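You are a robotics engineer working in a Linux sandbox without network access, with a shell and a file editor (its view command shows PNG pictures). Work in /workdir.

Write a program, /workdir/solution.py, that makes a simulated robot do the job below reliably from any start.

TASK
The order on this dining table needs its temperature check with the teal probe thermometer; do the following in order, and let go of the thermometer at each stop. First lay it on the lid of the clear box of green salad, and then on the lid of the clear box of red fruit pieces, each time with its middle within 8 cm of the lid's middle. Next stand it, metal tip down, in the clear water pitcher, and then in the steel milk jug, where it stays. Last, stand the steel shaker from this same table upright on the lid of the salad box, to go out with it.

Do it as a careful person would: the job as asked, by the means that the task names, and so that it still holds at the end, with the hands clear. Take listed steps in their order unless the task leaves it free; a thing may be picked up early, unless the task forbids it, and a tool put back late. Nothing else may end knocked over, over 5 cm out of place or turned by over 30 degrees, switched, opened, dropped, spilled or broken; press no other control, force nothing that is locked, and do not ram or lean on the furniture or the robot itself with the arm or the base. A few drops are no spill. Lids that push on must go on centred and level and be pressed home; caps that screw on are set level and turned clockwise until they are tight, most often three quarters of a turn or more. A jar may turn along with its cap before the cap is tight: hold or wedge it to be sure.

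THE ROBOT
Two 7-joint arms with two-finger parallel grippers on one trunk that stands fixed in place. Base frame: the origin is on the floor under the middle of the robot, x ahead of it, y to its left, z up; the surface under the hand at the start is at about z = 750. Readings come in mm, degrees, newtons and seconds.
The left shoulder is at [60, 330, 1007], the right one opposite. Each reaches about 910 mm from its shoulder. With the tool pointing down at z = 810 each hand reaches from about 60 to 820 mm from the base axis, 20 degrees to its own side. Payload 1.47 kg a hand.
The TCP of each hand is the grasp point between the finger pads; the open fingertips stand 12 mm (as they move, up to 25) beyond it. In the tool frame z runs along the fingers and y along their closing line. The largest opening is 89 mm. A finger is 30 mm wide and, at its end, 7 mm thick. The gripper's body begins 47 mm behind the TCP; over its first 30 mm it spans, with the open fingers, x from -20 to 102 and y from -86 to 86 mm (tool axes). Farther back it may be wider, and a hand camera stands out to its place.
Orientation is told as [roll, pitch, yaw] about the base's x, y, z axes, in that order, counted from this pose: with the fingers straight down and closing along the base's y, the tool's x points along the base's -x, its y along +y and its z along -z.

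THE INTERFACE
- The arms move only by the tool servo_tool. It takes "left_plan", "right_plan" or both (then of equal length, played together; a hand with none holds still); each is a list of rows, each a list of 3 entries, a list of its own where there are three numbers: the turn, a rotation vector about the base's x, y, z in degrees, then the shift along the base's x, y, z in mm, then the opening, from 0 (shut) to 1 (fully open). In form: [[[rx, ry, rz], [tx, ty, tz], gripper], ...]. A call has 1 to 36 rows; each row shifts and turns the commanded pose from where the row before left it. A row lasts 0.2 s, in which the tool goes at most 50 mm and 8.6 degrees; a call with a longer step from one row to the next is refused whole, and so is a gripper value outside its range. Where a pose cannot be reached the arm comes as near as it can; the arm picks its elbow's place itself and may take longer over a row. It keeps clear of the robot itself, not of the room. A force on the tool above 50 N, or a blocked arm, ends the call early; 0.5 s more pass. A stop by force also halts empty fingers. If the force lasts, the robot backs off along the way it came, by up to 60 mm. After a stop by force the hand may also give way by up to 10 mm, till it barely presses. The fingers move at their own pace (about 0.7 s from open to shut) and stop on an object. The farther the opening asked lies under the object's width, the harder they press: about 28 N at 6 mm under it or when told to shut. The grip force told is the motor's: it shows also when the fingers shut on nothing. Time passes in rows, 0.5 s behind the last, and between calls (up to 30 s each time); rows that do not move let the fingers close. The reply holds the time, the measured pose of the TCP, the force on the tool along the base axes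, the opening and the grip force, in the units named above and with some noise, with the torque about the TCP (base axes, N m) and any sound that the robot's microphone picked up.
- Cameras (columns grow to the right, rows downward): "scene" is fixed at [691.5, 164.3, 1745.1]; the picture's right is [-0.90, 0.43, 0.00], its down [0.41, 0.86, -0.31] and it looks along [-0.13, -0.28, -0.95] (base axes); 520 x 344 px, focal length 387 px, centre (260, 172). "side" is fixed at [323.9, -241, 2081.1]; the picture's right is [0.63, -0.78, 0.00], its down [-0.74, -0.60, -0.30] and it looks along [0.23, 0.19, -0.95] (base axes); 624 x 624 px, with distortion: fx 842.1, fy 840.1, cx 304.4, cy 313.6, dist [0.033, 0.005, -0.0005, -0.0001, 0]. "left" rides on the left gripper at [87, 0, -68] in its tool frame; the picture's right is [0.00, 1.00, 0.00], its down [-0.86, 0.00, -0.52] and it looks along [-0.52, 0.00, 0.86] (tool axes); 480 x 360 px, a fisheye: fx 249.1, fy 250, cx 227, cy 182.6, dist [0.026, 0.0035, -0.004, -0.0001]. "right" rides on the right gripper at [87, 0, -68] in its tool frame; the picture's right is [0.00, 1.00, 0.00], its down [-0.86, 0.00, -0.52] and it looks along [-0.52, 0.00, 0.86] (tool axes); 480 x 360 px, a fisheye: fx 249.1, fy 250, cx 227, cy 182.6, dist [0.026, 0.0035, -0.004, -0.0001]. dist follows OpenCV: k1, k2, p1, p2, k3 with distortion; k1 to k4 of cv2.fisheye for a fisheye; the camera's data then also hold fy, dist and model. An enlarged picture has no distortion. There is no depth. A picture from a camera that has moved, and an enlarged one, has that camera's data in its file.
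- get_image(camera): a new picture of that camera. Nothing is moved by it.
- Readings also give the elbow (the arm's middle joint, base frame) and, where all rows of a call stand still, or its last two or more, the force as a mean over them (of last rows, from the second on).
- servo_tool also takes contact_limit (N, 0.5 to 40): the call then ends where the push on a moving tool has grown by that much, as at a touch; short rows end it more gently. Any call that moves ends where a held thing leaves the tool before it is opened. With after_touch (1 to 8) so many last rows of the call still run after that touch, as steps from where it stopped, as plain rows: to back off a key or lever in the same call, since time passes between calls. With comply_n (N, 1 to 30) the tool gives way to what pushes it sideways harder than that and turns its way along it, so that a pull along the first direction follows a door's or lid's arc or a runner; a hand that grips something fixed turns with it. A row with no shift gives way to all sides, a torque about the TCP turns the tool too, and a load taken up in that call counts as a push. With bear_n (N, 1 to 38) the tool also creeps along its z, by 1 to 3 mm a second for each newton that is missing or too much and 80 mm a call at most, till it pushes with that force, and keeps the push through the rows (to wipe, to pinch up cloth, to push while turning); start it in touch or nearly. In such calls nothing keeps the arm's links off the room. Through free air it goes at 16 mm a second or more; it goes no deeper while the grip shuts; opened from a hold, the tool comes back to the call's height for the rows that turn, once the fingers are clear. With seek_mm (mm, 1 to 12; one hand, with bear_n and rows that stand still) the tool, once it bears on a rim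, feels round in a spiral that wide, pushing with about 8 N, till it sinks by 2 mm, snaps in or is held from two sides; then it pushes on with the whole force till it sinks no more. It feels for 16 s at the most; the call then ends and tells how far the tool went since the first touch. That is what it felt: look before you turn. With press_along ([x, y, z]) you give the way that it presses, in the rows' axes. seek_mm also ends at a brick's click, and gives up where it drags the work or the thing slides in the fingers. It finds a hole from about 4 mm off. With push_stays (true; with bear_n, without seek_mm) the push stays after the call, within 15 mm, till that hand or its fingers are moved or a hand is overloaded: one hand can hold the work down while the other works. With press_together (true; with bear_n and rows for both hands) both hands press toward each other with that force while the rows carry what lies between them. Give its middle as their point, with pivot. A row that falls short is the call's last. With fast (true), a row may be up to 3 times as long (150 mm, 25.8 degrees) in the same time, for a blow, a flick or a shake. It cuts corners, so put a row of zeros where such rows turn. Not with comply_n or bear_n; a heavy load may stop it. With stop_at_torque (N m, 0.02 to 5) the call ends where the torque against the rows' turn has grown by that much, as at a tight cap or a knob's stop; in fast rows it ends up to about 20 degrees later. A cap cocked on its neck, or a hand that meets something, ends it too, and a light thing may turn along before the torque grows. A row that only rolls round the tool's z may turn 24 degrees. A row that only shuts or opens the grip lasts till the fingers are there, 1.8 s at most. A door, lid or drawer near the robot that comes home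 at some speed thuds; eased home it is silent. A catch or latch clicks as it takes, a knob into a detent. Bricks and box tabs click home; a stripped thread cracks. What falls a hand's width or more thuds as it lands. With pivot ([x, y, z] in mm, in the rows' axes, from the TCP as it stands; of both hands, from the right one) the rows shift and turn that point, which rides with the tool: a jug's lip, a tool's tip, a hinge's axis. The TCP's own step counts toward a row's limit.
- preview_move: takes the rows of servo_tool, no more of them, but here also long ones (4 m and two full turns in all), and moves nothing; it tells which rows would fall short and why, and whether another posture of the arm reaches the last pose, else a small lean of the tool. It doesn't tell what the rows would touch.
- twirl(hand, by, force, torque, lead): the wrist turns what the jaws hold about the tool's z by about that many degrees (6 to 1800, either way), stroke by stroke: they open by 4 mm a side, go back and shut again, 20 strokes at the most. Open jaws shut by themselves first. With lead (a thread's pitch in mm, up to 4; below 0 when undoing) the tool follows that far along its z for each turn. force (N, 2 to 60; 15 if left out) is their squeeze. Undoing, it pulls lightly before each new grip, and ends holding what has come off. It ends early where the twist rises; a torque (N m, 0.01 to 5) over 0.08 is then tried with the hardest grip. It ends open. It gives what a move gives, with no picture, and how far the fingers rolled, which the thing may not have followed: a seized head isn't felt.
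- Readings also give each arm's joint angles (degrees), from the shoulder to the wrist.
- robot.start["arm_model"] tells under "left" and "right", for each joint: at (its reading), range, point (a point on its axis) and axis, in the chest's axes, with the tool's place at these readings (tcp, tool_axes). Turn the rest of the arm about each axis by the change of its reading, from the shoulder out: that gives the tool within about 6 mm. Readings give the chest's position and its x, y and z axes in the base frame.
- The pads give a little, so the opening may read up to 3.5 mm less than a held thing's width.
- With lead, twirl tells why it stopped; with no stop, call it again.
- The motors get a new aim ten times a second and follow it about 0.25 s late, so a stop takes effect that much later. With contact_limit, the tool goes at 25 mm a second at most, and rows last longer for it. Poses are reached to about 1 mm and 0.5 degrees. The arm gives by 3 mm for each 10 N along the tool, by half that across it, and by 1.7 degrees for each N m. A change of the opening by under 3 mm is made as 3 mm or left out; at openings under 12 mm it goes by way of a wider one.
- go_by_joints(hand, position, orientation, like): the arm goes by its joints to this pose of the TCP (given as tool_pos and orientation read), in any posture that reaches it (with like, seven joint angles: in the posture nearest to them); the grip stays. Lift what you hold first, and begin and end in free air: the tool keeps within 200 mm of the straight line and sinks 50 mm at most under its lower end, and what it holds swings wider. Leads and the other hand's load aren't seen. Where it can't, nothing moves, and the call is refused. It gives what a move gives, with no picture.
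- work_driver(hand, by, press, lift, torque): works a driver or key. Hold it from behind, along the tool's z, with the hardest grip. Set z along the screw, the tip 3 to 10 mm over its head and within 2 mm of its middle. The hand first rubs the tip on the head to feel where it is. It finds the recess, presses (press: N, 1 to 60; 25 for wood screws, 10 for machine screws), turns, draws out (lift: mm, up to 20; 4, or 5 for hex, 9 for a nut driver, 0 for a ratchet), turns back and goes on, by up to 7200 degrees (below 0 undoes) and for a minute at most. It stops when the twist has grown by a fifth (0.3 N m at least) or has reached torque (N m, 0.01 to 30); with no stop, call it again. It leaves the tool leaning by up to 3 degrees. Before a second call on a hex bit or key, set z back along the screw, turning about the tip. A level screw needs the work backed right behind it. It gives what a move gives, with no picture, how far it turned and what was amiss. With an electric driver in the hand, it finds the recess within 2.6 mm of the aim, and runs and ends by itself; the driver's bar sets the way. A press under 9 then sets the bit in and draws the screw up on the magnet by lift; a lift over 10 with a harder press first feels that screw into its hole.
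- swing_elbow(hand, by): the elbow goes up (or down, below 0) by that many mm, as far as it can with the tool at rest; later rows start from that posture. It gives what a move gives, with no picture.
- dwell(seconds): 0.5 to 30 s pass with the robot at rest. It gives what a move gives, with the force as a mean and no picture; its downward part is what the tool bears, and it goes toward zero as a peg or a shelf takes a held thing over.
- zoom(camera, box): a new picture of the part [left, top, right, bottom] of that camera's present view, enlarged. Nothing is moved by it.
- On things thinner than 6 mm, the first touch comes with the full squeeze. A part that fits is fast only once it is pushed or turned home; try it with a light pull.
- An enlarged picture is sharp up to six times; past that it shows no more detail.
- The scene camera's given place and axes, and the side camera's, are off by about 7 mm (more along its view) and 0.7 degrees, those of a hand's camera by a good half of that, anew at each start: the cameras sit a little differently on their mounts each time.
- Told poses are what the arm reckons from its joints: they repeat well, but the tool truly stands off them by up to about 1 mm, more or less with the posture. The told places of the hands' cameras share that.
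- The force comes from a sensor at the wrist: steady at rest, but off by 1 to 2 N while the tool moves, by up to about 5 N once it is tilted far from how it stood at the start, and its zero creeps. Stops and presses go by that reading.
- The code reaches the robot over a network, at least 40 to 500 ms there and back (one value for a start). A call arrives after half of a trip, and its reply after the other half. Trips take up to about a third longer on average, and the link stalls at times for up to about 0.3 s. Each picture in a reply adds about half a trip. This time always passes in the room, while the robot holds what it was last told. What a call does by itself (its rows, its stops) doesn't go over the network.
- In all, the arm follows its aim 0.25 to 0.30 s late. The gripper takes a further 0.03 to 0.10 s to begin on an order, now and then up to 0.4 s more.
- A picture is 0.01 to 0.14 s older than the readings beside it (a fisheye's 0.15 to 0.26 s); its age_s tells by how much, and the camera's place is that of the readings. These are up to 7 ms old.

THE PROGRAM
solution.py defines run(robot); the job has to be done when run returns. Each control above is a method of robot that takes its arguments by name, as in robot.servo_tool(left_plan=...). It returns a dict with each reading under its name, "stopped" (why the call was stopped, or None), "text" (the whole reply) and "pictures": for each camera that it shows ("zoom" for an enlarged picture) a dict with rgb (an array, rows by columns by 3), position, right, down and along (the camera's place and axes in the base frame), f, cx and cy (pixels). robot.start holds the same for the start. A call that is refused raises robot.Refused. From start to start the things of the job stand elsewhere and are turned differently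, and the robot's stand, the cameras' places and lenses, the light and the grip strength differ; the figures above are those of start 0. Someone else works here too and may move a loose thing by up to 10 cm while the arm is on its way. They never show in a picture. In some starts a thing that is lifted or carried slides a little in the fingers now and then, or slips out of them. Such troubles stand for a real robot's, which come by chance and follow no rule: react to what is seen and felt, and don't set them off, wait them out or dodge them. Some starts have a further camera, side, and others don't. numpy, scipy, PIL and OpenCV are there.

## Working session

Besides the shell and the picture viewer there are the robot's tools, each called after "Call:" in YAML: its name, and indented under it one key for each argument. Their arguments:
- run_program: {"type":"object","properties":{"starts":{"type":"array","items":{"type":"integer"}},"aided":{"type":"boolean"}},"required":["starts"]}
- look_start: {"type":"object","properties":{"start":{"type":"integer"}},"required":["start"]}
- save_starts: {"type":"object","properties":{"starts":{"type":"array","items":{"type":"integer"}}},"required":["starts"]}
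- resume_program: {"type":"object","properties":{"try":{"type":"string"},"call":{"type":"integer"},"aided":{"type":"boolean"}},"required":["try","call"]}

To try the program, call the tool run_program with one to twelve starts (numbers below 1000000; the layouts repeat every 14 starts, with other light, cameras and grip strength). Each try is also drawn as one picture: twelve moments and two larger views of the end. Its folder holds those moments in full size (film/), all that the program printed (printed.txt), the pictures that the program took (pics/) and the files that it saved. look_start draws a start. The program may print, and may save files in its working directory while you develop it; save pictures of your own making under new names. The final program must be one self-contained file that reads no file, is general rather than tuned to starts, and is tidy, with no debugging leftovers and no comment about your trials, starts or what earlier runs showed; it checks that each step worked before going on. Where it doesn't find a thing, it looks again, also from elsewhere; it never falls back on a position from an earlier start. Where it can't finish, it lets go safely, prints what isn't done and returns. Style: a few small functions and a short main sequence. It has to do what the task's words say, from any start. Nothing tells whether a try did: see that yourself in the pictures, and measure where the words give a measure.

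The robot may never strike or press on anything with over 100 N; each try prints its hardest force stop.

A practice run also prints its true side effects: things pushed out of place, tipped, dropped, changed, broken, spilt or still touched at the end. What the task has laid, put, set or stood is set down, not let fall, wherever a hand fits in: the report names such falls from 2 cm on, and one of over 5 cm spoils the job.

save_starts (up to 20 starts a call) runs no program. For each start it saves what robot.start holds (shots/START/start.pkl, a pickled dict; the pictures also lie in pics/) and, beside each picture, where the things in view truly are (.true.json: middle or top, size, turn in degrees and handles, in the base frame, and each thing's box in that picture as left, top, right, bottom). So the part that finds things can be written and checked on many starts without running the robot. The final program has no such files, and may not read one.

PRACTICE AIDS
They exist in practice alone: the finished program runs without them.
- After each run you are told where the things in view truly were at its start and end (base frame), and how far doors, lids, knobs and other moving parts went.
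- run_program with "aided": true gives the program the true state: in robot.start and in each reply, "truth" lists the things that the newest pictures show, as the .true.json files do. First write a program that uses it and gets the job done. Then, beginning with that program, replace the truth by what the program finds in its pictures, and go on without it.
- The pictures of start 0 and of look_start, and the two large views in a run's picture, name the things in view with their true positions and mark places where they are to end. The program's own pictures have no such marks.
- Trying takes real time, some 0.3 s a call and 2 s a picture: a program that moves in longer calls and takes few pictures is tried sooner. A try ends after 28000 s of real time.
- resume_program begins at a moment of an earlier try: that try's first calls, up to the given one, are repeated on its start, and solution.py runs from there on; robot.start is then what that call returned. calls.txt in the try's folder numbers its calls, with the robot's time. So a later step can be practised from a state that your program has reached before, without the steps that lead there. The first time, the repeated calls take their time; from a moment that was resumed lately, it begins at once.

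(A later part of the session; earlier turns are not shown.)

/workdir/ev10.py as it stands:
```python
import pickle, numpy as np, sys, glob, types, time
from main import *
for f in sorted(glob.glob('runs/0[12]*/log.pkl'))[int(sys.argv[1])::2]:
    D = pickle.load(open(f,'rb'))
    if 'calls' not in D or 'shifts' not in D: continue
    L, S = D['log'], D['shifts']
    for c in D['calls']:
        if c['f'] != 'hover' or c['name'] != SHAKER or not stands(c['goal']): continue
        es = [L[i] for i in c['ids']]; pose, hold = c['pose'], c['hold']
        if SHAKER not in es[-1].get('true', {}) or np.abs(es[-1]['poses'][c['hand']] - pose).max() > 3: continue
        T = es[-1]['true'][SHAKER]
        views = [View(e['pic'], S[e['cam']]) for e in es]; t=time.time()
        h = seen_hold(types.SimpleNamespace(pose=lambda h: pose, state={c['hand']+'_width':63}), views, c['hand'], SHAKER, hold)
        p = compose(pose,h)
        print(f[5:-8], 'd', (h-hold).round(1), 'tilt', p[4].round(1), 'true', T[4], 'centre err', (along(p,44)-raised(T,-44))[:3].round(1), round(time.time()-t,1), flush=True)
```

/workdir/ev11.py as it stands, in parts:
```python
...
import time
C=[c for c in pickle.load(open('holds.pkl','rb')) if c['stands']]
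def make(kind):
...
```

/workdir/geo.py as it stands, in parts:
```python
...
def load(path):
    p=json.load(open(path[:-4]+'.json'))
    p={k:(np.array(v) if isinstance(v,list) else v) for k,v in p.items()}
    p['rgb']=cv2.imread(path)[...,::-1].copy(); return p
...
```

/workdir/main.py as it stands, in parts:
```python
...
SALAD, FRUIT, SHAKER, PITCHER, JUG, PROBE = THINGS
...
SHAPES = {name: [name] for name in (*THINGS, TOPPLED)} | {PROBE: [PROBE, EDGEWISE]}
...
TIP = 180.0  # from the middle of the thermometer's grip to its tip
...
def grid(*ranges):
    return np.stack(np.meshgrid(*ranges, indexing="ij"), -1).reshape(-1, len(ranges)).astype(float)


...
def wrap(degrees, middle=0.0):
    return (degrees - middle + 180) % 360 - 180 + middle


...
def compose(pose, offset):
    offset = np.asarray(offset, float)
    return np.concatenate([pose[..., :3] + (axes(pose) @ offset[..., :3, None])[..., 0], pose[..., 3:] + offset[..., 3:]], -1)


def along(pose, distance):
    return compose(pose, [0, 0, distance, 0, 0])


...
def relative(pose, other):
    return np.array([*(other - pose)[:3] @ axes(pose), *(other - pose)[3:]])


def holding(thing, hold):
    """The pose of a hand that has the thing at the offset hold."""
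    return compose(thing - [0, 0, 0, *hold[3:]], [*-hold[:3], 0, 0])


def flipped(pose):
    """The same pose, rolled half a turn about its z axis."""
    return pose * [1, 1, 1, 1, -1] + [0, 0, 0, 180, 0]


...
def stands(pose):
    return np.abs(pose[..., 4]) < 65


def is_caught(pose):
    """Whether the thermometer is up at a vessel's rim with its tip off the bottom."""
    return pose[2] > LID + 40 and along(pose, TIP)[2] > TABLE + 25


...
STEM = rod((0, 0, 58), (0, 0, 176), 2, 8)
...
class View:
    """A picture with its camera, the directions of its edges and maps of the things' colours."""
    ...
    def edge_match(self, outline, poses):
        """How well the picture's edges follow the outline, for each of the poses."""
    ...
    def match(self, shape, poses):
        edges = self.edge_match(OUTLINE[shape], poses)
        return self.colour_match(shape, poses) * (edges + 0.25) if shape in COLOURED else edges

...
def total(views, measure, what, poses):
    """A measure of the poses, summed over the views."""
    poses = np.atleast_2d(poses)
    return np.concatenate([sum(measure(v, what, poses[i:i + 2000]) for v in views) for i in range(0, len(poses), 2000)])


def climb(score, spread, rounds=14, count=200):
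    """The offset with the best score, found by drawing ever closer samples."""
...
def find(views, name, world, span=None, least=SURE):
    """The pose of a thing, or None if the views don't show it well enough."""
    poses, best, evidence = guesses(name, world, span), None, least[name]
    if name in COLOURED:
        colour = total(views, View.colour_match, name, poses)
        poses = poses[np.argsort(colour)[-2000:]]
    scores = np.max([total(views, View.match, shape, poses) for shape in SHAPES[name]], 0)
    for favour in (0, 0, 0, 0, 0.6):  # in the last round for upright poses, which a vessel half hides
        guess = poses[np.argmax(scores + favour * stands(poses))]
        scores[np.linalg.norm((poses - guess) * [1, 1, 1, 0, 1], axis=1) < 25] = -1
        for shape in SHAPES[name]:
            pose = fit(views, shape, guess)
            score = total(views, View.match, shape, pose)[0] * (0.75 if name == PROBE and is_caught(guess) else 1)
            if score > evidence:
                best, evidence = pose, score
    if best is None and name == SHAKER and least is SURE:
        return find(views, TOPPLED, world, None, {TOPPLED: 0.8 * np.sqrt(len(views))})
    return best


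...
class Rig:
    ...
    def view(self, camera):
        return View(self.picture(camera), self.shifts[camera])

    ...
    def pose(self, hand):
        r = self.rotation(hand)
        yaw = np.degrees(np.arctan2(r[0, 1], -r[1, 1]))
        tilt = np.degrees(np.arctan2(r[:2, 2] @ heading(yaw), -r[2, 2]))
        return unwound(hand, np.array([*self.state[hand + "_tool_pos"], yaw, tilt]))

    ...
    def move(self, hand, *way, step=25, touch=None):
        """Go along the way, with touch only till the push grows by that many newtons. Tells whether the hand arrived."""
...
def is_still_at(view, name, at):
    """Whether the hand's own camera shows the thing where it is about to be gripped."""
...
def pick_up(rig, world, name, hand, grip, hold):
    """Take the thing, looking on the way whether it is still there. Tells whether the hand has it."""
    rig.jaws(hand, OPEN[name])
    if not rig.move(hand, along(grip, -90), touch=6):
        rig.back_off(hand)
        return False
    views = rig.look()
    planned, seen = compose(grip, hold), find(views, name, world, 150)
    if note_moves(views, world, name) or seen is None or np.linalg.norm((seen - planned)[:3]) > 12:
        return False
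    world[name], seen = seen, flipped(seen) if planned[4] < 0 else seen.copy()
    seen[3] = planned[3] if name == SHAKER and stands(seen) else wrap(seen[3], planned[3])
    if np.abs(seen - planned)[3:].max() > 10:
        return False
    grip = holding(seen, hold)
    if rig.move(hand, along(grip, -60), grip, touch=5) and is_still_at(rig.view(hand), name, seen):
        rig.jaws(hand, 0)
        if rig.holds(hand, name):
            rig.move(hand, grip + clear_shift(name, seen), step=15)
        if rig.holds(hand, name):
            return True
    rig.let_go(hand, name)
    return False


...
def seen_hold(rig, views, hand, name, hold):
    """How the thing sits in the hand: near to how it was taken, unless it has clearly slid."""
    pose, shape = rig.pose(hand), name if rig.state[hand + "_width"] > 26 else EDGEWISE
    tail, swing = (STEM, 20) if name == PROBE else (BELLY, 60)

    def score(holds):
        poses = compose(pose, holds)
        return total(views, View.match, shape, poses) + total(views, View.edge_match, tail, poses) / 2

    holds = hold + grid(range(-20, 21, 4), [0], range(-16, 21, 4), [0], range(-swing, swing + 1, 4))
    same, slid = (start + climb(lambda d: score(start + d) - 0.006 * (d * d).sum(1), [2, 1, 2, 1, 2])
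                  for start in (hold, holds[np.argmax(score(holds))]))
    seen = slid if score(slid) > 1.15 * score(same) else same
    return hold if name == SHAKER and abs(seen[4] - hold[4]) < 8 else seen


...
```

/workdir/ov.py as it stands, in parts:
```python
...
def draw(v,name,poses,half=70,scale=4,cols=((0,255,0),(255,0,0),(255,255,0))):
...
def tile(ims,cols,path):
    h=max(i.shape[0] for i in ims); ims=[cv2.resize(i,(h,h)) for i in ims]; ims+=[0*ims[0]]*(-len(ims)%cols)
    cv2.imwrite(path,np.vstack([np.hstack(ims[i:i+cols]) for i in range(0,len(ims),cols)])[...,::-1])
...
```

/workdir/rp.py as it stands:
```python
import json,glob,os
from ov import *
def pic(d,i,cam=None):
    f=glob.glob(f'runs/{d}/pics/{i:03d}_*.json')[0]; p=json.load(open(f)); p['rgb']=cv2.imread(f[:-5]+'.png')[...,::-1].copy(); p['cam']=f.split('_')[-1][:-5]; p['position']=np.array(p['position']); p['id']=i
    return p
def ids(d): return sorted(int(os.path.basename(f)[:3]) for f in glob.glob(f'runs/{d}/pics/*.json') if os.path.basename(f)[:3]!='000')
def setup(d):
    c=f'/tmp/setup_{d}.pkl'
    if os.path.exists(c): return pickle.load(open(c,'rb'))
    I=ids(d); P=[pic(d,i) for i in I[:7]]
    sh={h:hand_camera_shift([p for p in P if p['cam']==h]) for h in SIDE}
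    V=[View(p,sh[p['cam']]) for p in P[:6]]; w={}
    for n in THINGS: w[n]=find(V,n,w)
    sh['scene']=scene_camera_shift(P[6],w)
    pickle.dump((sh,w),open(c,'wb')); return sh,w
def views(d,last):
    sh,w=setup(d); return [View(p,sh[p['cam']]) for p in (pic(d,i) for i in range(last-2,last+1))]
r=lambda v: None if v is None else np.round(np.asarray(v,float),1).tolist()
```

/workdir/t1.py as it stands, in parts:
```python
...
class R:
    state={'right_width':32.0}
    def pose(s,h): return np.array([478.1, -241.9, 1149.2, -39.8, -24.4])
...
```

View /tmp/o.png

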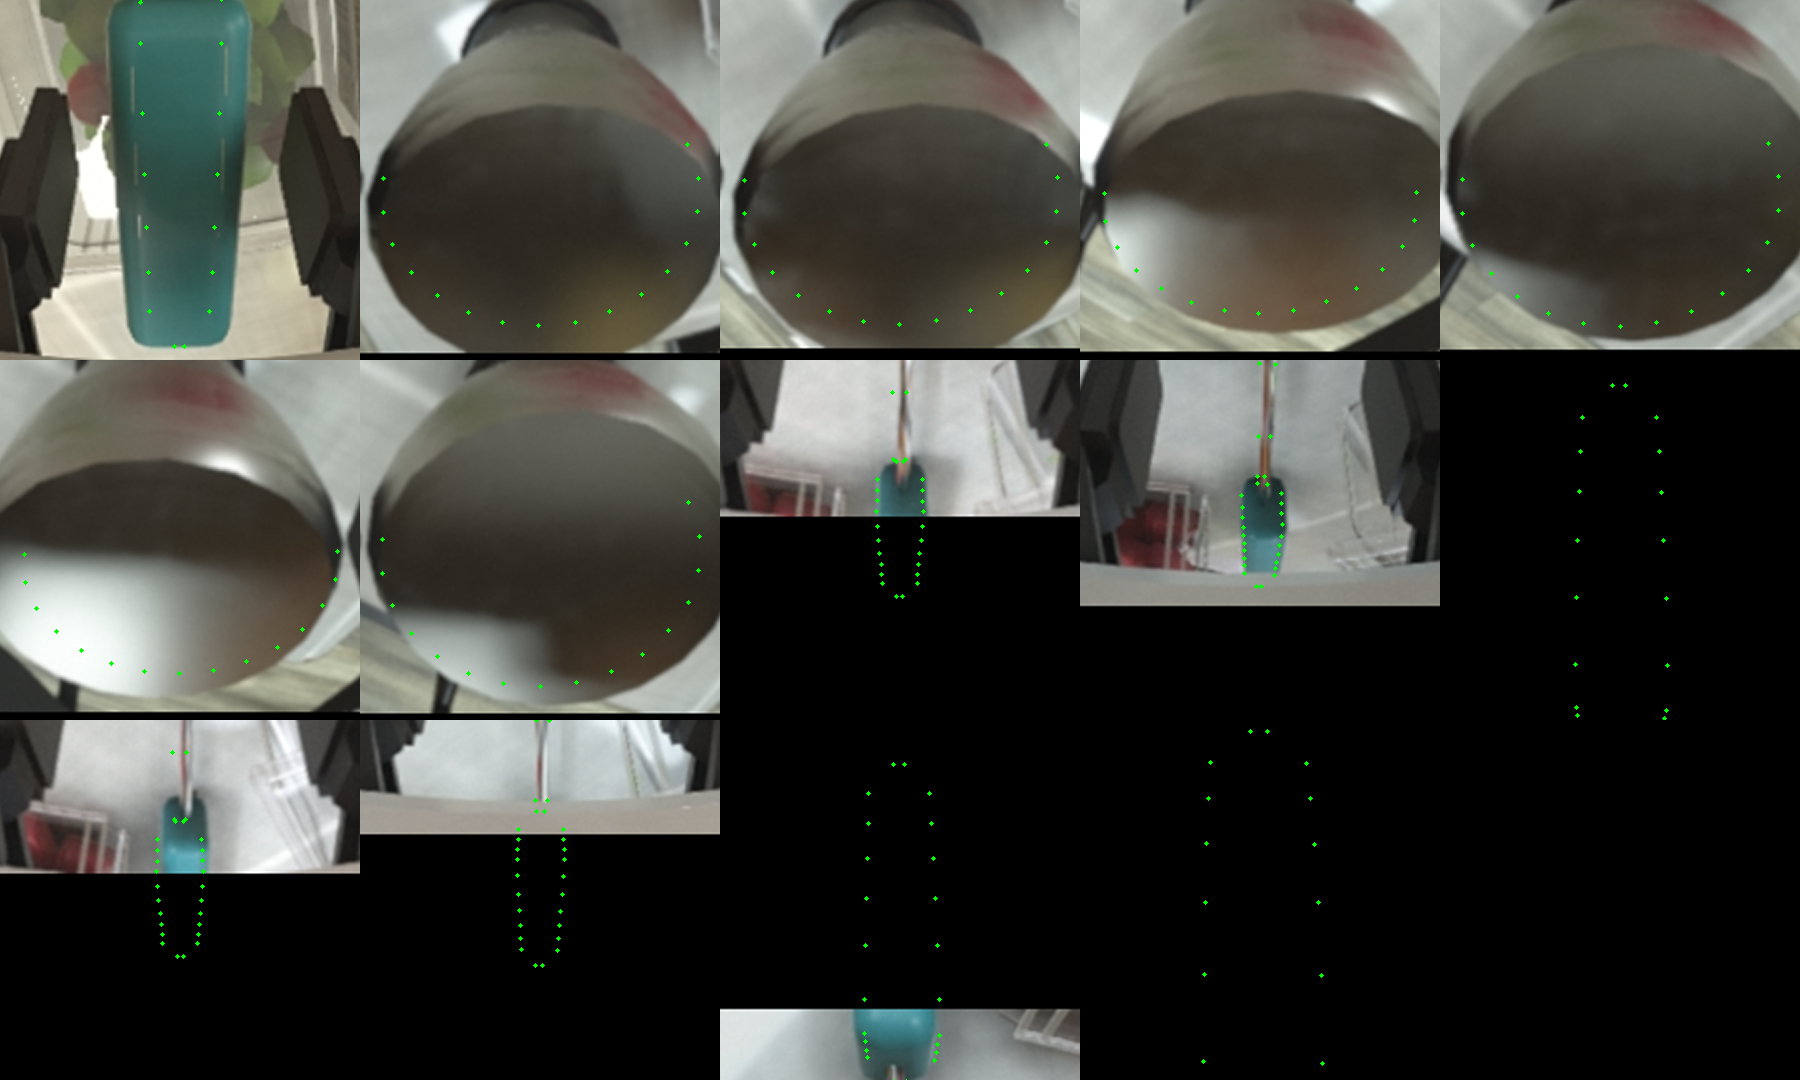

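```bash
cd /workdir && python - <<'E'
s=open('main.py').read()
def rep(a,b):
    global s
    assert s.count(a)==1,a
    s=s.replace(a,b)
rep('''            score = total(views, View.match, shape, pose)[0] * (0.75 if name == PROBE and is_caught(guess) else 1)
''','''            unusual = name == PROBE and (is_caught(guess) or not stands(guess) and pose[4] != 90)
            score = total(views, View.match, shape, pose)[0] * (0.8 if unusual else 1)
''')
rep('''    grip = holding(seen, hold)
    if rig.move(hand, along(grip, -60), grip, touch=5) and is_still_at(rig.view(hand), name, seen):
''','''    grip, out_of_sight = holding(seen, hold), np.linalg.norm(hold[:3]) > 70
    if rig.move(hand, along(grip, -60), grip, touch=5) and (out_of_sight or is_still_at(rig.view(hand), name, seen)):
''')
open('main.py','w').write(s)
E
cp main.py main_v29.py
cat > lean.py <<'E'


# ---- practice only: the thermometer is first stood in the pitcher leaning away from the robot
STEPS = STEPS[2:4]
_LEAN = []
_pl = placings
def placings(world, hand, name, target, hold):
    goals, score = _pl(world, hand, name, target, hold)
    if target == JUG: _LEAN.append(1)
    if target == PITCHER and not _LEAN:
        az = np.where(goals[:, 4] < 0, goals[:, 3] + 180, goals[:, 3])
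        score[np.abs(wrap(az - 190)) > 21] = -np.inf
    return goals, score
def confirm(*a): pass
E
cat main.py dbg.py lean.py > solution.py
cat > ev13.py <<'E'
from rp import *
k=0
for f in sorted(glob.glob('runs/0[123]*/log.pkl')):
    if '019_' in f: continue
    D=pickle.load(open(f,'rb'))
    for c in D.get('calls',[]):
        if c['f']!='find' or c['name']!=PROBE or c['out'] is None: continue
        if not any(t['name']=='probe thermometer' and 'centre' in t for j in c['ids'] for t in D['log'][j]['truth'] or []): continue
        T=D['log'][c['ids'][-1]]['true'][PROBE]
        if stands(T) or (abs(T[4]-90)<5 and c['out'][4]==90): continue
        k+=1
        if k%2!=int(sys.argv[1]): continue
        o=find([view(D,j) for j in c['ids']],PROBE,c['world'],c['span'] or None)
        print(f[5:-8],c['ids'][0],'true',r(T[[2,4]]),'old',r(c['out'][[2,4]]),'new',None if o is None else r(o[[2,4]]),flush=True)
E
(timeout 560 python ev13.py 0 > /tmp/a.txt & timeout 560 python ev13.py 1 > /tmp/b.txt; wait); sort /tmp/a.txt /tmp/b.txt
```

```text
010_start11 0 true [760.0, 90.0] old [761.3, 90.4] new [760.0, 90.0]
010_start11 11 true [760.0, 90.0] old [759.7, 92.2] new [760.0, 90.0]
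010_start11 14 true [760.0, 90.0] old [759.9, 91.5] new [760.0, 90.0]
010_start20 0 true [760.0, 90.0] old [760.8, 89.0] new [760.0, 90.0]
010_start20 14 true [820.0, 90.0] old [820.4, 91.7] new [820.0, 90.0]
010_start20 24 true [820.0, 90.0] old [822.9, 92.0] new [820.0, 90.0]
010_start22 17 true [820.0, 90.0] old [807.4, 91.1] new [820.0, 90.0]
010_start22 20 true [820.0, 90.0] old [806.1, 92.2] new [820.0, 90.0]
010_start22 7 true [760.0, 90.0] old [757.9, 93.2] new [760.0, 90.0]
010_start23 0 true [760.0, 90.0] old [763.9, 90.1] new [760.0, 90.0]
010_start23 14 true [820.0, 90.0] old [822.6, 91.4] new [820.0, 90.0]
010_start23 7 true [760.0, 90.0] old [763.8, 90.9] new [760.0, 90.0]
010_start24 27 true [820.0, 90.0] old [820.5, 89.7] new [820.0, 90.0]
010_start24 7 true [760.0, 90.0] old [761.9, 93.8] new [760.0, 90.0]
010_start25 17 true [820.0, 90.0] old [816.3, 90.1] new [820.0, 90.0]
010_start25 31 true [820.0, 90.0] old [813.7, 88.6] new [820.0, 90.0]
010_start25 7 true [760.0, 90.0] old [754.3, 92.8] new [760.0, 90.0]
010_start26 14 true [820.0, 90.0] old [817.0, 89.3] new [820.0, 90.0]
010_start26 24 true [820.0, 90.0] old [822.8, 82.8] new [820.0, 90.0]
010_start27 0 true [760.0, 90.0] old [758.4, 90.1] new [760.0, 90.0]
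010_start27 10 true [760.0, 90.0] old [760.9, 88.6] new [760.0, 90.0]
010_start27 13 true [760.0, 90.0] old [762.2, 83.7] new [760.0, 90.0]
010_start28 17 true [820.0, 90.0] old [819.1, 90.6] new [820.0, 90.0]
010_start28 24 true [820.0, 90.0] old [820.7, 91.3] new [820.0, 90.0]
010_start28 27 true [820.0, 90.0] old [818.7, 89.8] new [820.0, 90.0]
010_start28 7 true [760.0, 90.0] old [759.0, 91.2] new [760.0, 90.0]
010_start29 31 true [820.0, 90.0] old [820.6, 89.9] new [820.0, 90.0]
010_start29 34 true [820.0, 90.0] old [815.6, 92.5] new [820.0, 90.0]
010_start30 17 true [820.0, 90.0] old [816.8, 91.5] new [820.0, 90.0]
010_start30 24 true [820.0, 90.0] old [818.3, 89.5] new [820.0, 90.0]
010_start30 27 true [820.0, 90.0] old [819.9, 89.2] new [820.0, 90.0]
035_start116 10 true [760.0, 90.0] old [765.2, 99.5] new [760.0, 90.0]
036_start128 17 true [766.0, 90.0] old [771.8, 100.2] new [766.0, 90.0]
036_start128 40 true [766.0, 90.0] old [773.6, 102.7] new [766.0, 90.0]
036_start128 53 true [766.0, 90.0] old [773.4, 99.1] new [766.0, 90.0]
036_start128 57 true [766.0, 90.0] old [774.4, 103.5] new [766.0, 90.0]
036_start128 7 true [766.0, 90.0] old [772.1, 101.2] new [766.0, 90.0]
036_start128 77 true [766.0, 90.0] old [768.9, 100.8] new [766.0, 90.0]
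```

Call:
run_program:
  starts: [0,2,9,12]
  aided: true

```text
start 0: the program ran to its end; ended at 161 s after 68 calls; force stops 0; side effects: none; picture: runs/037_start0/film.png
truly, at the start (base frame, mm): probe thermometer middle [474.0, -134.0, 760.0], turned 77.0 degrees; salad box middle [868.0, 10.0, 780.0], turned 90.0 degrees; fruit box middle [598.0, 7.0, 780.0], turned -86.0 degrees; oregano shaker middle [490.0, 230.0, 815.0], turned 0.0 degrees; water pitcher middle [590.0, -329.0, 830.0], turned 0.0 degrees
truly, at the end (base frame, mm): probe thermometer middle [816.0, -154.0, 859.0], turned 31.0 degrees; salad box middle [868.0, 10.0, 780.0], turned 90.0 degrees; fruit box middle [598.0, 7.0, 780.0], turned -86.0 degrees; water pitcher top [590.0, -300.0, 754.0], turned -100.0 degrees; oregano shaker middle [490.0, 230.0, 815.0], turned 0.0 degrees; water pitcher middle [589.0, -328.0, 830.0], turned 0.0 degrees

start 2: the program ran to its end; ended at 366 s after 155 calls; force stops 0; side effects: none; picture: runs/037_start2/film.png
truly, at the start (base frame, mm): probe thermometer middle [408.0, -43.0, 760.0], turned -6.0 degrees; salad box middle [572.0, 67.0, 780.0], turned 68.0 degrees; fruit box middle [380.0, 123.0, 780.0], turned -56.0 degrees; water pitcher top [540.0, -200.0, 754.0], turned -100.0 degrees; oregano shaker middle [440.0, 330.0, 815.0], turned 0.0 degrees; water pitcher middle [540.0, -229.0, 830.0], turned 0.0 degrees
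truly, at the end (base frame, mm): probe thermometer middle [754.0, 143.0, 860.0], turned -69.0 degrees; salad box middle [572.0, 67.0, 780.0], turned 68.0 degrees; fruit box middle [380.0, 123.0, 780.0], turned -56.0 degrees; oregano shaker middle [440.0, 330.0, 815.0], turned 0.0 degrees; water pitcher middle [552.0, -224.0, 830.0], turned 0.0 degrees

start 9: the program ran to its end; ended at 359 s after 218 calls; force stops 0; side effects: none; picture: runs/037_start9/film.png
truly, at the start (base frame, mm): probe thermometer middle [410.0, -54.0, 760.0], turned 15.0 degrees; salad box middle [631.0, 166.0, 780.0], turned 131.0 degrees; fruit box middle [365.0, 172.0, 780.0], turned 62.0 degrees; oregano shaker middle [440.0, 330.0, 815.0], turned 0.0 degrees; water pitcher middle [540.0, -229.0, 830.0], turned 0.0 degrees; milk jug middle [693.0, -65.0, 825.0], turned -11.0 degrees
truly, at the end (base frame, mm): probe thermometer middle [690.0, -38.0, 859.0], turned -170.0 degrees; salad box middle [631.0, 166.0, 780.0], turned 131.0 degrees; fruit box middle [365.0, 172.0, 780.0], turned 62.0 degrees; oregano shaker middle [440.0, 330.0, 815.0], turned 0.0 degrees; water pitcher middle [541.0, -229.0, 830.0], turned 0.0 degrees

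start 12: the program ran to its end; ended at 241 s after 96 calls; force stops 0; side effects: none; picture: runs/037_start12/film.png
truly, at the start (base frame, mm): probe thermometer middle [460.0, -138.0, 760.0], turned -76.0 degrees; salad box middle [639.0, 139.0, 780.0], turned 73.0 degrees; fruit box middle [413.0, 53.0, 780.0], turned -173.0 degrees; water pitcher top [590.0, -250.0, 754.0], turned -100.0 degrees; oregano shaker middle [490.0, 280.0, 815.0], turned 0.0 degrees; water pitcher middle [590.0, -279.0, 830.0], turned 0.0 degrees; milk jug middle [742.0, -95.0, 825.0], turned 102.0 degrees
truly, at the end (base frame, mm): probe thermometer middle [718.0, -94.0, 859.0], turned 59.0 degrees; salad box middle [639.0, 139.0, 780.0], turned 73.0 degrees; fruit box middle [413.0, 53.0, 780.0], turned -173.0 degrees; oregano shaker middle [490.0, 280.0, 815.0], turned 0.0 degrees; water pitcher middle [591.0, -278.0, 830.0], turned 0.0 degrees
```

```bash
cd /workdir; for s in 0 2 9 12; do echo == $s; grep -vE "^    find .*\] \(|still True|no reach" runs/037_start$s/notes.txt | cut -c1-165; grep -c "no reach" runs/037_start$s/notes.txt; done
```

```text
== 0
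thermometer -> water pitcher: ('right', [488.7, -62.3, 778.5, 76.4, -5.0], [-9.0, -0.0, 19.4, 0.0, -85.0]) t=47 (15.6s)
  pick True width 32.0 (51.2s)
  carry [624.6, -276.6, 917.3, 390.0, -25.6] width 32.0 (15.8s)
    true slide [-1.1, -0.8, -0.4, 1.0, -1.1]
  lower True off [0.1, 0.2, -1.2, -0.1, -0.3] (37.7s)
  placed True (0.0s)
thermometer -> milk jug: ('right', [630.4, -272.7, 950.3, 27.7, 49.3], [-37.4, -0.0, 18.6, 0.0, -80.0]) t=108 (26.7s)
  pick True width 32.0 (50.9s)
  carry [837.5, -139.7, 920.3, 390.0, -23.3] width 32.0 (11.9s)
    true slide [7.0, 0.8, 2.7, 0.2, 0.2]
  lower True off [-0.5, 0.5, -1.2, 0.3, 0.1] (39.2s)
  placed True (0.0s)
0
== 2
thermometer -> water pitcher: ('right', [509.3, -51.1, 779.5, -5.6, -10.0], [-35.5, -0.0, 26.1, 0.0, -80.0]) t=49 (18.4s)
  pick True width 32.0 (53.8s)
  carry [577.3, -177.3, 917.3, 390.0, -25.6] width 32.0 (15.7s)
    true slide [-1.1, 0.2, -0.5, -0.2, -0.7]
  lower True off [-0.4, 0.6, -1.1, 0.0, -0.3] (36.5s)
  placed True (0.0s)
thermometer -> milk jug: None t=98 (0.1s)
thermometer -> water pitcher: ('right', [592.5, -167.9, 954.1, 30.8, 9.2], [-24.4, -0.0, 41.1, 0.0, -40.0]) t=111 (27.6s)
  pick True width 32.0 (51.9s)
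  carry [567.5, -165.6, 917.3, 410.0, -25.6] width 32.0 (6.5s)
    SLID [9.3, 0.9, -15.1, 0.2, 6.9] (0.4s)
  carry [567.5, -165.6, 917.3, 410.0, -25.6] width 32.0 (11.8s)
    SLID [15.8, 0.5, -11.2, -1.5, -3.9] (0.4s)
  carry [567.5, -165.6, 917.3, 410.0, -25.6] width 32.0 (11.5s)
  carry [567.5, -165.6, 917.3, 410.0, -25.6] width 32.0 (10.6s)
    SLID [-3.4, 1.3, -11.9, 0.6, -14.9] (0.4s)
  carry [567.5, -165.6, 917.3, 410.0, -25.6] width 32.0 (12.6s)
  carry [561.3, -161.3, 917.3, 420.0, -25.6] width 32.0 (12.8s)
    SLID [-9.2, -0.3, -7.3, -0.6, -14.6] (0.4s)
  carry [577.4, -176.9, 909.6, 30.8, -30.8] width 32.0 (14.0s)
    move right short by [0.1, 0.5, -14.1, 0.1, 0.3] stopped in row 20 (right hand): the force on the tool changed by as much as was asked; the commanded pose now  32
  lower False off [39.6, 23.7, 180.6, 0.0, -0.1] (48.0s)
  carry [577.4, -176.9, 909.6, 30.8, -30.8] width 32.0 (5.2s)
    move right short by [0.4, 0.2, -12.5, 0.1, -0.0] stopped in row 20 (right hand): the force on the tool changed by as much as was asked; the commanded pose now  3
  lower False off [40.9, 23.4, 182.5, -0.1, 0.2] (46.1s)
    move right short by [-0.2, -0.1, -274.0, -0.1, 0.2] stopped in row 14 (right hand): the force on the tool changed by as much as was asked; the commanded pose now
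    MOVED water pitcher [539.3, -199.3, 910.0, 272.0, 0.0] -> [551.7, -193.8, 910.0, 256.0, 0.0] true [552.0, -195.0, 910.0, -90.0, 0.0] (1.8s)
thermometer -> milk jug: None t=214 (1.0s)
thermometer -> water pitcher: None t=214 (1.0s)
thermometer -> table: ('left', [691.6, 32.1, 783.3, -153.2, 0.0], [10.0, 0.0, 17.3, 0.0, 90.0]) t=236 (41.0s)
  pick True width 20.0 (58.5s)
  carry [477.4, -90.6, 760.0, 0.0, 90.0] width 20.0 (25.1s)
    true slide [0.6, -0.1, -0.2, -0.5, 0.0]
  lower True off [-0.2, -0.7, 5.6, 0.2, 0.0] (15.1s)
  placed False (0.0s)
thermometer -> milk jug: ('left', [439.1, -90.5, 785.5, -179.4, -10.0], [-35.5, -0.0, 26.1, 0.0, -80.0]) t=302 (36.1s)
  pick True width 20.0 (58.6s)
  carry [766.9, 113.9, 920.3, 290.0, -23.3] width 20.0 (20.1s)
    true slide [-0.4, 1.5, 1.1, -0.1, -0.7]
  lower True off [0.2, 0.9, 5.9, 0.2, -0.2] (32.5s)
  placed True (0.0s)
0
== 9
thermometer -> water pitcher: ('right', [507.2, -30.0, 778.5, 15.1, -5.0], [-36.9, -0.0, 21.8, 0.0, -85.0]) t=46 (16.4s)
  pick True width 32.0 (50.9s)
  carry [577.5, -178.9, 917.3, 390.0, -25.6] width 32.0 (14.5s)
    true slide [-0.8, -1.0, 0.2, 1.4, 0.5]
  lower True off [0.3, 0.5, 0.7, 0.2, -0.3] (36.4s)
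  placed True (0.0s)
thermometer -> milk jug: ('right', [586.4, -172.6, 954.0, 32.6, 40.6], [-35.7, 0.0, 25.0, 0.0, -70.0]) t=91 (13.6s)
  pick True width 32.3 (57.9s)
  carry None width 32.3 (23.1s)
  carry None width 32.3 (18.5s)
  carry None width 32.3 (8.9s)
  carry None width 32.3 (4.7s)
  carry None width 32.3 (0.0s)
  carry None width 32.3 (0.0s)
  carry [577.3, -178.4, 911.8, 32.6, -29.4] width 32.3 (4.6s)
  lower True off [-0.0, -0.7, 0.8, -0.0, 0.0] (32.8s)
thermometer -> milk jug: ('right', [586.0, -174.0, 952.1, 32.5, 50.3], [-37.4, 0.0, 18.6, 0.0, -80.0]) t=166 (14.7s)
  pick True width 32.3 (51.1s)
  carry None width 32.3 (28.3s)
  carry None width 32.3 (17.2s)
  carry None width 32.3 (12.7s)
  carry None width 32.3 (4.6s)
  carry None width 32.3 (0.0s)
  carry None width 32.3 (0.0s)
  carry [577.9, -179.1, 911.4, 32.5, -29.7] width 32.3 (4.3s)
  lower True off [-0.1, -0.2, 1.4, -0.3, 0.2] (30.8s)
thermometer -> milk jug: None t=244 (0.1s)
thermometer -> water pitcher: ('right', [591.9, -171.0, 956.9, 32.0, 10.7], [-24.4, 0.0, 41.1, 0.0, -40.0]) t=259 (29.2s)
  pick True width 32.0 (47.6s)
  carry [567.7, -167.2, 917.3, 410.0, -25.6] width 32.0 (6.1s)
    true slide [-2.0, -0.5, 1.5, 0.7, 0.8]
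  lower True off [-0.3, 0.4, 2.3, -0.0, -0.4] (34.3s)
  placed False (0.0s)
thermometer -> milk jug: ('right', [578.4, -152.6, 956.1, 51.3, 0.2], [-19.0, 0.0, 44.9, 0.0, -30.0]) t=297 (12.6s)
  pick True width 32.0 (49.2s)
  carry [660.5, -43.3, 920.3, 10.0, 23.3] width 32.0 (11.6s)
    true slide [-0.2, -0.3, 0.2, -0.1, -0.4]
  lower True off [0.0, 0.1, 0.4, 0.1, 0.3] (35.9s)
  placed True (0.0s)
52
== 12
thermometer -> water pitcher: None t=24 (1.7s)
thermometer -> table: ('right', [467.6, -150.6, 777.3, 104.0, 0.0], [-48.0, -0.0, 17.3, 0.0, 90.0]) t=54 (25.4s)
  pick True width 32.4 (54.6s)
  carry [544.4, -33.4, 760.0, 30.0, 90.0] width 32.4 (13.4s)
    true slide [-1.7, -0.4, 0.8, -0.6, -0.3]
  lower True off [0.4, -0.2, 0.1, -0.3, -0.3] (18.4s)
  placed False (0.0s)
thermometer -> water pitcher: ('right', [529.7, -42.1, 781.5, 29.8, 35.0], [1.2, 0.0, 27.1, 0.0, 55.0]) t=114 (38.5s)
  pick True width 32.0 (63.7s)
  carry [630.8, -225.7, 917.3, 210.0, 25.6] width 32.0 (30.1s)
    true slide [1.0, -1.1, -1.6, 0.2, 3.2]
  lower True off [-1.2, -0.7, -4.6, 0.1, -0.4] (41.1s)
  placed True (0.0s)
thermometer -> milk jug: ('right', [639.4, -220.4, 952.4, 31.8, 39.7], [-35.7, -0.0, 25.0, 0.0, -70.0]) t=186 (32.4s)
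  pick True width 32.0 (51.3s)
  carry [733.6, -65.0, 920.3, 420.0, -23.3] width 32.0 (9.6s)
    true slide [0.1, -0.3, -0.9, 0.7, 0.4]
  lower True off [0.7, -1.3, -0.2, 0.3, 0.2] (35.2s)
  placed True (0.0s)
0
```

```bash
cd /workdir && cat > mk12.py <<'E'
import re
from rp import *
out=[]
for f in sorted(glob.glob('runs/0[123]*/log.pkl')):
    D=pickle.load(open(f,'rb'))
    if 'calls' not in D or 'shifts' not in D or '019_' in f: continue
    L,S=D['log'],D['shifts']; cur=None; picks=[]
    for l in open(f[:-7]+'notes.txt'):
        m=re.match(r"(\S+) -> .*: (\(.*\)) t=",l)
        if m: cur=(m.group(1),*eval(m.group(2)))
        m=re.match(r"    still True \[(\d+)\]",l)
        if m and cur[0]==PROBE: picks.append((int(m.group(1)),cur[1],np.array(cur[3])))
    for i,hand,t in picks:
        i+=1
        while i+2<len(L) and [e['cam'] for e in L[i:i+3]]==['left','right','scene']:
            es=L[i:i+3]; pose=es[-1]['poses'][hand]
            if not any(x['name']=='probe thermometer' and 'centre' in x for e in es for x in e['truth'] or []): break
            T=es[-1]['true'][PROBE]; T=T if abs(wrap(T[3]-pose[3]))<90 else flipped(T); th=relative(pose,T); th[3]=wrap(th[3])
            if np.linalg.norm((th-t)[:3])>45: break
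            if stands(T): out.append(dict(src=f[5:-8]+':%d'%i,pics=[(e['pic'],S[e['cam']],e['cam']) for e in es],hand=hand,pose=pose,hold=t,true=th,stands=True))
            if np.abs(th-t).max()>6.5: print(f[5:-8],i,bool(stands(T)),r(t),r(th-t))
            i+=3
old=pickle.load(open('holds.pkl','rb')); out.append(old[-1]); pickle.dump(out,open('holds2.pkl','wb')); print(len(out))
import types
ims=[]
for c in out:
    if c['src'].startswith('037_start2:') and c['hold'][4]==-40:
        V=[View(p,s) for p,s,_ in c['pics']]; h=seen_hold(types.SimpleNamespace(pose=lambda h:c['pose'],state={'right_width':32}),V,'right',PROBE,c['hold'])
        P=[compose(c['pose'],x) for x in (c['true'],h)]
        print(c['src'],r(c['true']-c['hold']),r(h-c['hold']),[[ (round(float(v.match(PROBE,p[None])[0]),2), round(float(v.edge_match(STEM,p[None])[0]),2)) for v in V] for p in P])
        if len(ims)<6: ims+=[draw(v,PROBE,P,*a) for v,a in zip(V,((50,4),(130,2),(50,4)))]
tile(ims,3,'/tmp/o.png')
E
python mk12.py
```

```text
010_start27 53 True [0.0, -0.0, 50.0, 0.0, 0.0] [6.4, -0.3, -12.4, -1.8, -4.4]
011_start39 31 True [15.6, 0.0, 49.9, 0.0, 40.0] [-3.9, -0.2, 4.0, 0.2, -6.8]
011_start39 34 True [15.6, 0.0, 49.9, 0.0, 40.0] [-3.2, -0.3, 9.5, -0.5, -10.2]
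011_start39 37 True [15.6, 0.0, 49.9, 0.0, 40.0] [-3.5, 0.5, 8.8, 0.1, -10.0]
014_start66 44 True [18.5, -0.0, 47.9, 0.0, 45.0] [-3.6, -0.7, 4.1, 0.7, -6.6]
016_start106 11 False [3.9, -0.0, 25.4, 0.0, -115.0] [-7.7, -0.1, 0.5, -0.1, 1.1]
021_start72 47 True [6.6, 0.0, 49.4, 0.0, 10.0] [-3.6, -0.4, 3.8, 0.7, -6.7]
028_start88 11 False [6.6, -0.0, 22.9, 0.0, -105.0] [3.1, -0.5, 8.7, 0.1, -5.2]
035_start132 18 False [-12.7, -0.0, 17.7, 0.0, 75.0] [-1.4, 0.8, 6.6, -0.0, 6.8]
035_start134 48 True [6.6, 0.0, 49.4, 0.0, 10.0] [-1.6, 0.4, 6.5, 1.7, -7.4]
035_start134 51 True [6.6, 0.0, 49.4, 0.0, 10.0] [-2.0, -0.3, 5.7, -0.4, -7.0]
036_start128 111 False [132.4, 0.0, 101.3, 0.0, -120.0] [-16.6, -0.2, 24.0, 0.5, -10.3]
037_start0 21 True [-37.4, -0.0, 18.6, 0.0, -80.0] [7.3, 0.6, 1.6, 0.5, 1.3]
169
037_start2:21 [-1.3, 1.2, 1.5, 0.7, -1.5] [9.2, 0.8, -15.1, 0.0, 6.9] [[(0.0, 0.33), (0.64, -0.8), (0.08, -0.36)], [(0.0, 0.25), (0.41, -0.48), (0.2, 1.24)]]
037_start2:24 [-1.9, 1.4, 0.7, 0.6, -1.0] [15.7, 0.5, -11.2, -1.5, -3.9] [[(0.03, 0.76), (0.42, -0.72), (0.0, -0.01)], [(0.0, 0.24), (1.08, 0.64), (0.01, -0.09)]]
037_start2:27 [-1.6, 0.8, 1.1, -0.3, -0.6] [0.7, 0.5, 0.9, 0.3, -0.1] [[(0.03, 0.38), (0.44, -0.65), (0.44, 0.54)], [(0.02, 0.55), (1.04, -0.52), (0.44, 0.55)]]
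037_start2:30 [-2.0, 1.2, 1.1, 0.7, -0.9] [-3.4, 1.3, -11.9, 0.7, -15.0] [[(0.0, 0.39), (0.46, -0.72), (0.07, -0.4)], [(0.0, 0.03), (1.23, -0.17), (0.03, -0.06)]]
037_start2:33 [-1.6, 0.6, 1.3, -4.3, -1.4] [1.0, 0.6, 1.8, 0.5, 0.8] [[(0.02, 0.37), (0.41, -0.61), (0.23, -0.6)], [(0.01, 0.76), (0.94, -0.46), (0.25, -0.09)]]
037_start2:36 [-2.1, 0.5, 1.6, 1.7, -0.9] [-9.2, -0.4, -7.4, -0.7, -14.7] [[(0.0, 0.13), (0.51, -0.78), (0.04, -0.06)], [(0.0, -0.03), (1.15, 0.05), (0.03, 0.04)]]
```

View /tmp/o.png

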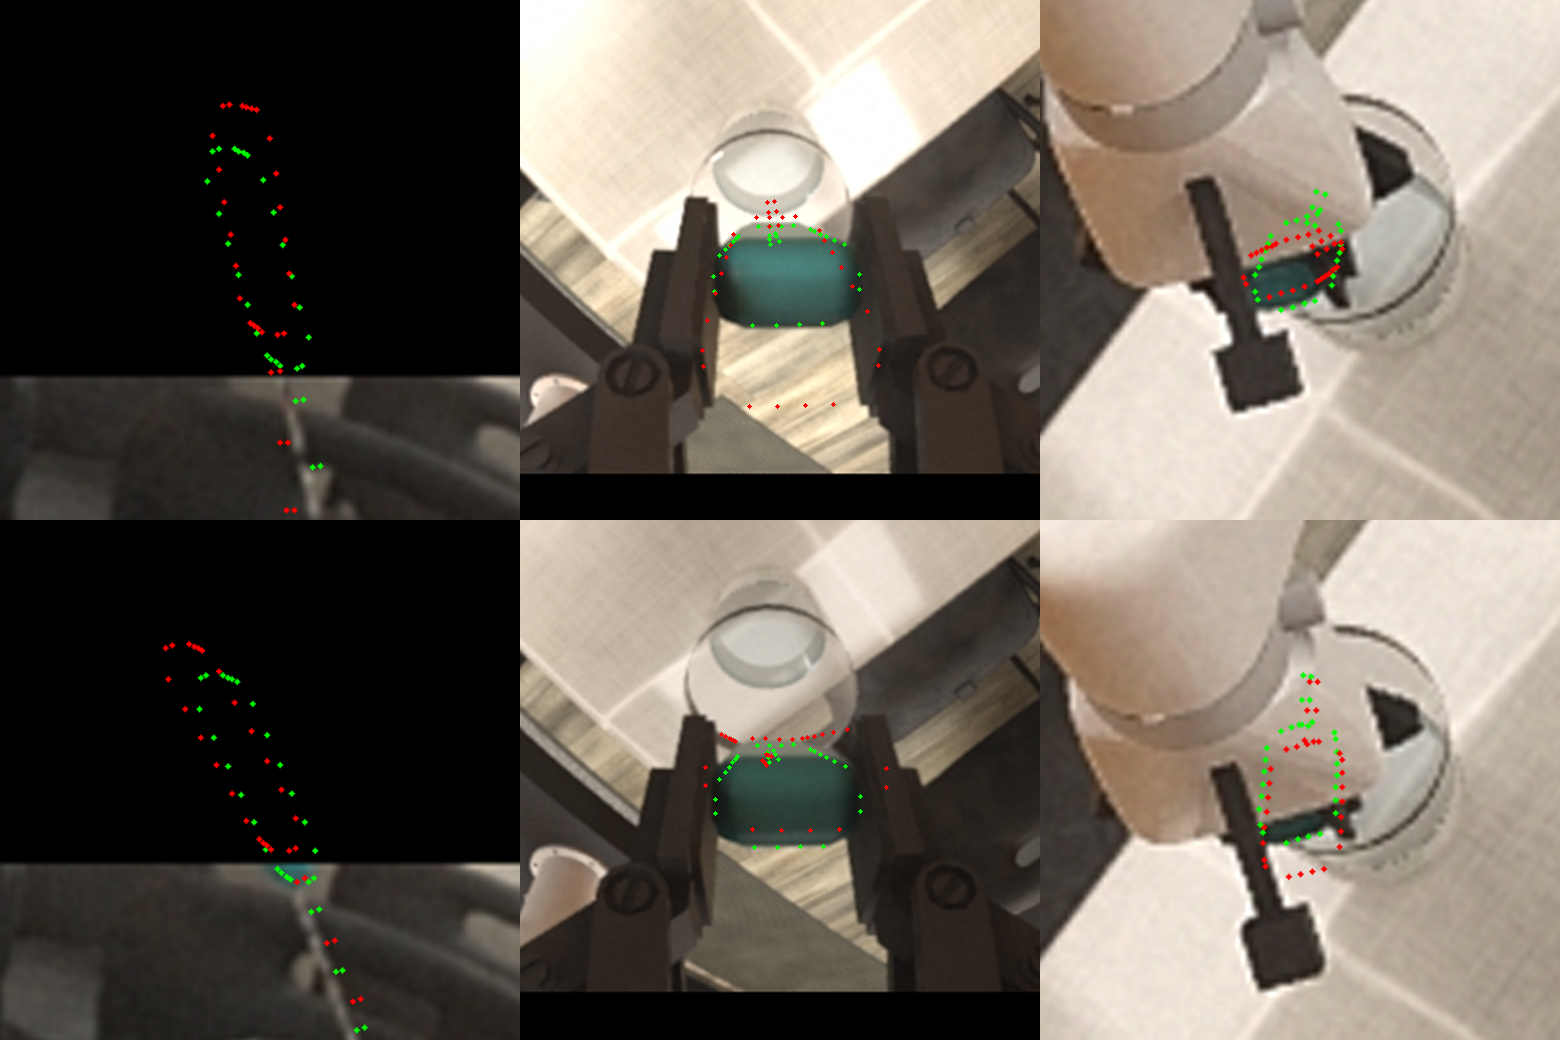

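```bash
cd /workdir && cat > ev14.py <<'E'
from rp import *
C=pickle.load(open('holds2.pkl','rb')); part=int(sys.argv[1]); R=[]
for n,c in enumerate(C):
    if n%2!=part: continue
    views=[View(p,s) for p,s,_ in c['pics']]; pose=c['pose']; rng=np.random.default_rng(n)
    shape=max(SHAPES[PROBE],key=lambda s: total(views,View.match,s,compose(pose,c['true']+grid([-2,0,2],[-1,0,1],[-2,0,2],[0],[0]))).max()) if c['src'][:3] in ('036','037') and c['hold'][4]==-80 else PROBE
    tip=lambda h: along(compose(pose,h),TIP)[:3]; e=lambda h: float(np.linalg.norm(tip(h)-tip(c['true'])))
    def score(holds):
        P=np.atleast_2d(compose(pose,holds)); return total(views,View.match,shape,P)+total(views,lambda v,o,p: np.maximum(v.edge_match(o,p),0),STEM,P)/2
    for test,hold in (('real',c['hold']),('slid',c['true']*[1,0,1,0,1]-[rng.uniform(-8,4),0,rng.uniform(2,14),0,rng.uniform(-14,2)])):
        loc=lambda s,w=0.006,sp=(2,1,2,1,2): s+climb(lambda d:score(s+d)-w*(d*d).sum(1),sp)
        same=loc(hold); row=dict(src=c['src'],test=test,none=e(hold),same=(e(same),float(score(same)[0])),soft=e(loc(hold,0.002,(4,1,4,1,4))))
        G=grid(range(-20,21,4),[0],range(-16,21,4),[0],range(-20,21,4)); sc=score(hold+G)
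        for k,m in (('w20',np.ones(len(G),bool)),('w12',np.abs(G).max(1)<=12)):
            s=loc(hold+G[m][np.argmax(sc[m])]); row[k]=(e(s),float(score(s)[0]),float(np.linalg.norm(s-hold)))
        R.append(row)
pickle.dump(R,open(f'/tmp/ev14_{part}.pkl','wb'))
E
(python ev14.py 0 & python ev14.py 1; wait); cat > ev14b.py <<'E'
import pickle,numpy as np
R=sum((pickle.load(open(f'/tmp/ev14_{k}.pkl','rb')) for k in (0,1)),[])
rules={'none':lambda x:x['none'],'same':lambda x:x['same'][0],'soft':lambda x:x['soft']}
for k in ('w20','w12'):
    for t in (1.15,1.3,1.5): rules[f'{k} x{t}']=lambda x,k=k,t=t: x[k][0] if x[k][1]>t*x['same'][1] else x['same'][0]
    for t in (0.02,0.03): rules[f'{k} d{t}']=lambda x,k=k,t=t: x[k][0] if x[k][1]>(1+t*x[k][2])*x['same'][1] else x['same'][0]
for n,f in rules.items():
    q=lambda t: np.percentile([f(x) for x in R if x['test']==t],[50,90,97,100]).round(1).tolist()
    print(n.ljust(10),q('real'),q('slid'),[x['src'] for x in R if x['test']=='real' and f(x)>17][:8])
E
python ev14b.py
```

```text
none       [3.7, 16.9, 25.4, 40.5] [23.7, 44.4, 47.4, 55.8] ['011_start39:31', '011_start39:37', '014_start67:47', '021_start72:34', '021_start72:47', '021_start75:31', '028_start91:31', '035_start132:45']
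same       [3.1, 7.1, 12.2, 32.4] [11.3, 39.3, 46.9, 52.2] ['011_start39:37', '011_start39:34', '013_start54:45', '035_start134:51']
soft       [3.4, 8.0, 12.1, 29.5] [4.5, 14.7, 37.9, 55.2] ['011_start39:37', '013_start54:45']
w20 x1.15  [3.1, 7.1, 12.2, 71.3] [5.1, 13.7, 29.5, 85.7] ['029_start116', '013_start54:45', '037_start2:24', '037_start2:36']
w20 x1.3   [3.1, 7.0, 10.8, 32.4] [6.9, 15.6, 30.8, 85.7] ['011_start39:37', '013_start54:45']
w20 x1.5   [3.1, 7.1, 12.1, 32.4] [7.9, 17.7, 30.8, 43.1] ['011_start39:37', '011_start39:34', '013_start54:45']
w20 d0.02  [3.1, 7.0, 10.8, 32.4] [6.7, 15.2, 29.6, 43.1] ['011_start39:37', '013_start54:45']
w20 d0.03  [3.1, 7.1, 12.1, 32.4] [7.5, 16.3, 30.1, 43.1] ['011_start39:37', '011_start39:34', '013_start54:45']
w12 x1.15  [3.1, 7.1, 12.1, 29.8] [4.3, 13.1, 17.1, 35.9] ['013_start54:45', '037_start2:36']
w12 x1.3   [3.1, 7.0, 10.8, 32.4] [6.3, 15.2, 25.9, 40.2] ['011_start39:37', '013_start54:45']
w12 x1.5   [3.1, 7.1, 12.1, 32.4] [7.5, 16.3, 26.8, 40.2] ['011_start39:37', '011_start39:34', '013_start54:45']
w12 d0.02  [3.1, 7.0, 10.8, 32.4] [5.1, 14.8, 25.3, 40.2] ['011_start39:37', '013_start54:45']
w12 d0.03  [3.1, 7.1, 12.1, 32.4] [6.5, 15.3, 25.9, 40.2] ['011_start39:37', '011_start39:34', '013_start54:45']
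```

```bash
cd /workdir && python - <<'E'
s=open('main.py').read()
def rep(a,b):
    global s
    assert s.count(a)==1,a
    s=s.replace(a,b)
rep("(STEM, 20) if name == PROBE","(STEM, 12) if name == PROBE")
rep("grid(range(-20, 21, 4), [0], range(-16, 21, 4), [0]","grid(range(-12, 13, 4), [0], range(-12, 13, 4), [0]")
rep("""        return total(views, View.match, shape, poses) + total(views, View.edge_match, tail, poses) / 2
""","""        return sum(view.match(shape, poses) + view.edge_match(tail, poses).clip(0) / 2 for view in views)
""")
rep("""        poses = compose(pose, holds)
""","""        poses = compose(pose, np.atleast_2d(holds))
""")
open('main.py','w').write(s)
E
cp main.py main_v30.py; cat main.py dbg.py > solution.py; sed -i "s/0\[12\]\*/0[123]*/" ev10.py; (timeout 500 python ev10.py 0 > /tmp/a.txt & timeout 500 python ev10.py 1 > /tmp/b.txt; wait); cat /tmp/a.txt /tmp/b.txt | wc -l; cat /tmp/a.txt /tmp/b.txt | grep -v "d \[0. 0. 0. 0. 0.\]"
```

```text
78
025_start74 d [ 1.1 -1.5 -0.2  0.8 34.3] tilt 34.3 true 33.0 centre err [ 1.3 -0.5  3.2] 0.4
```

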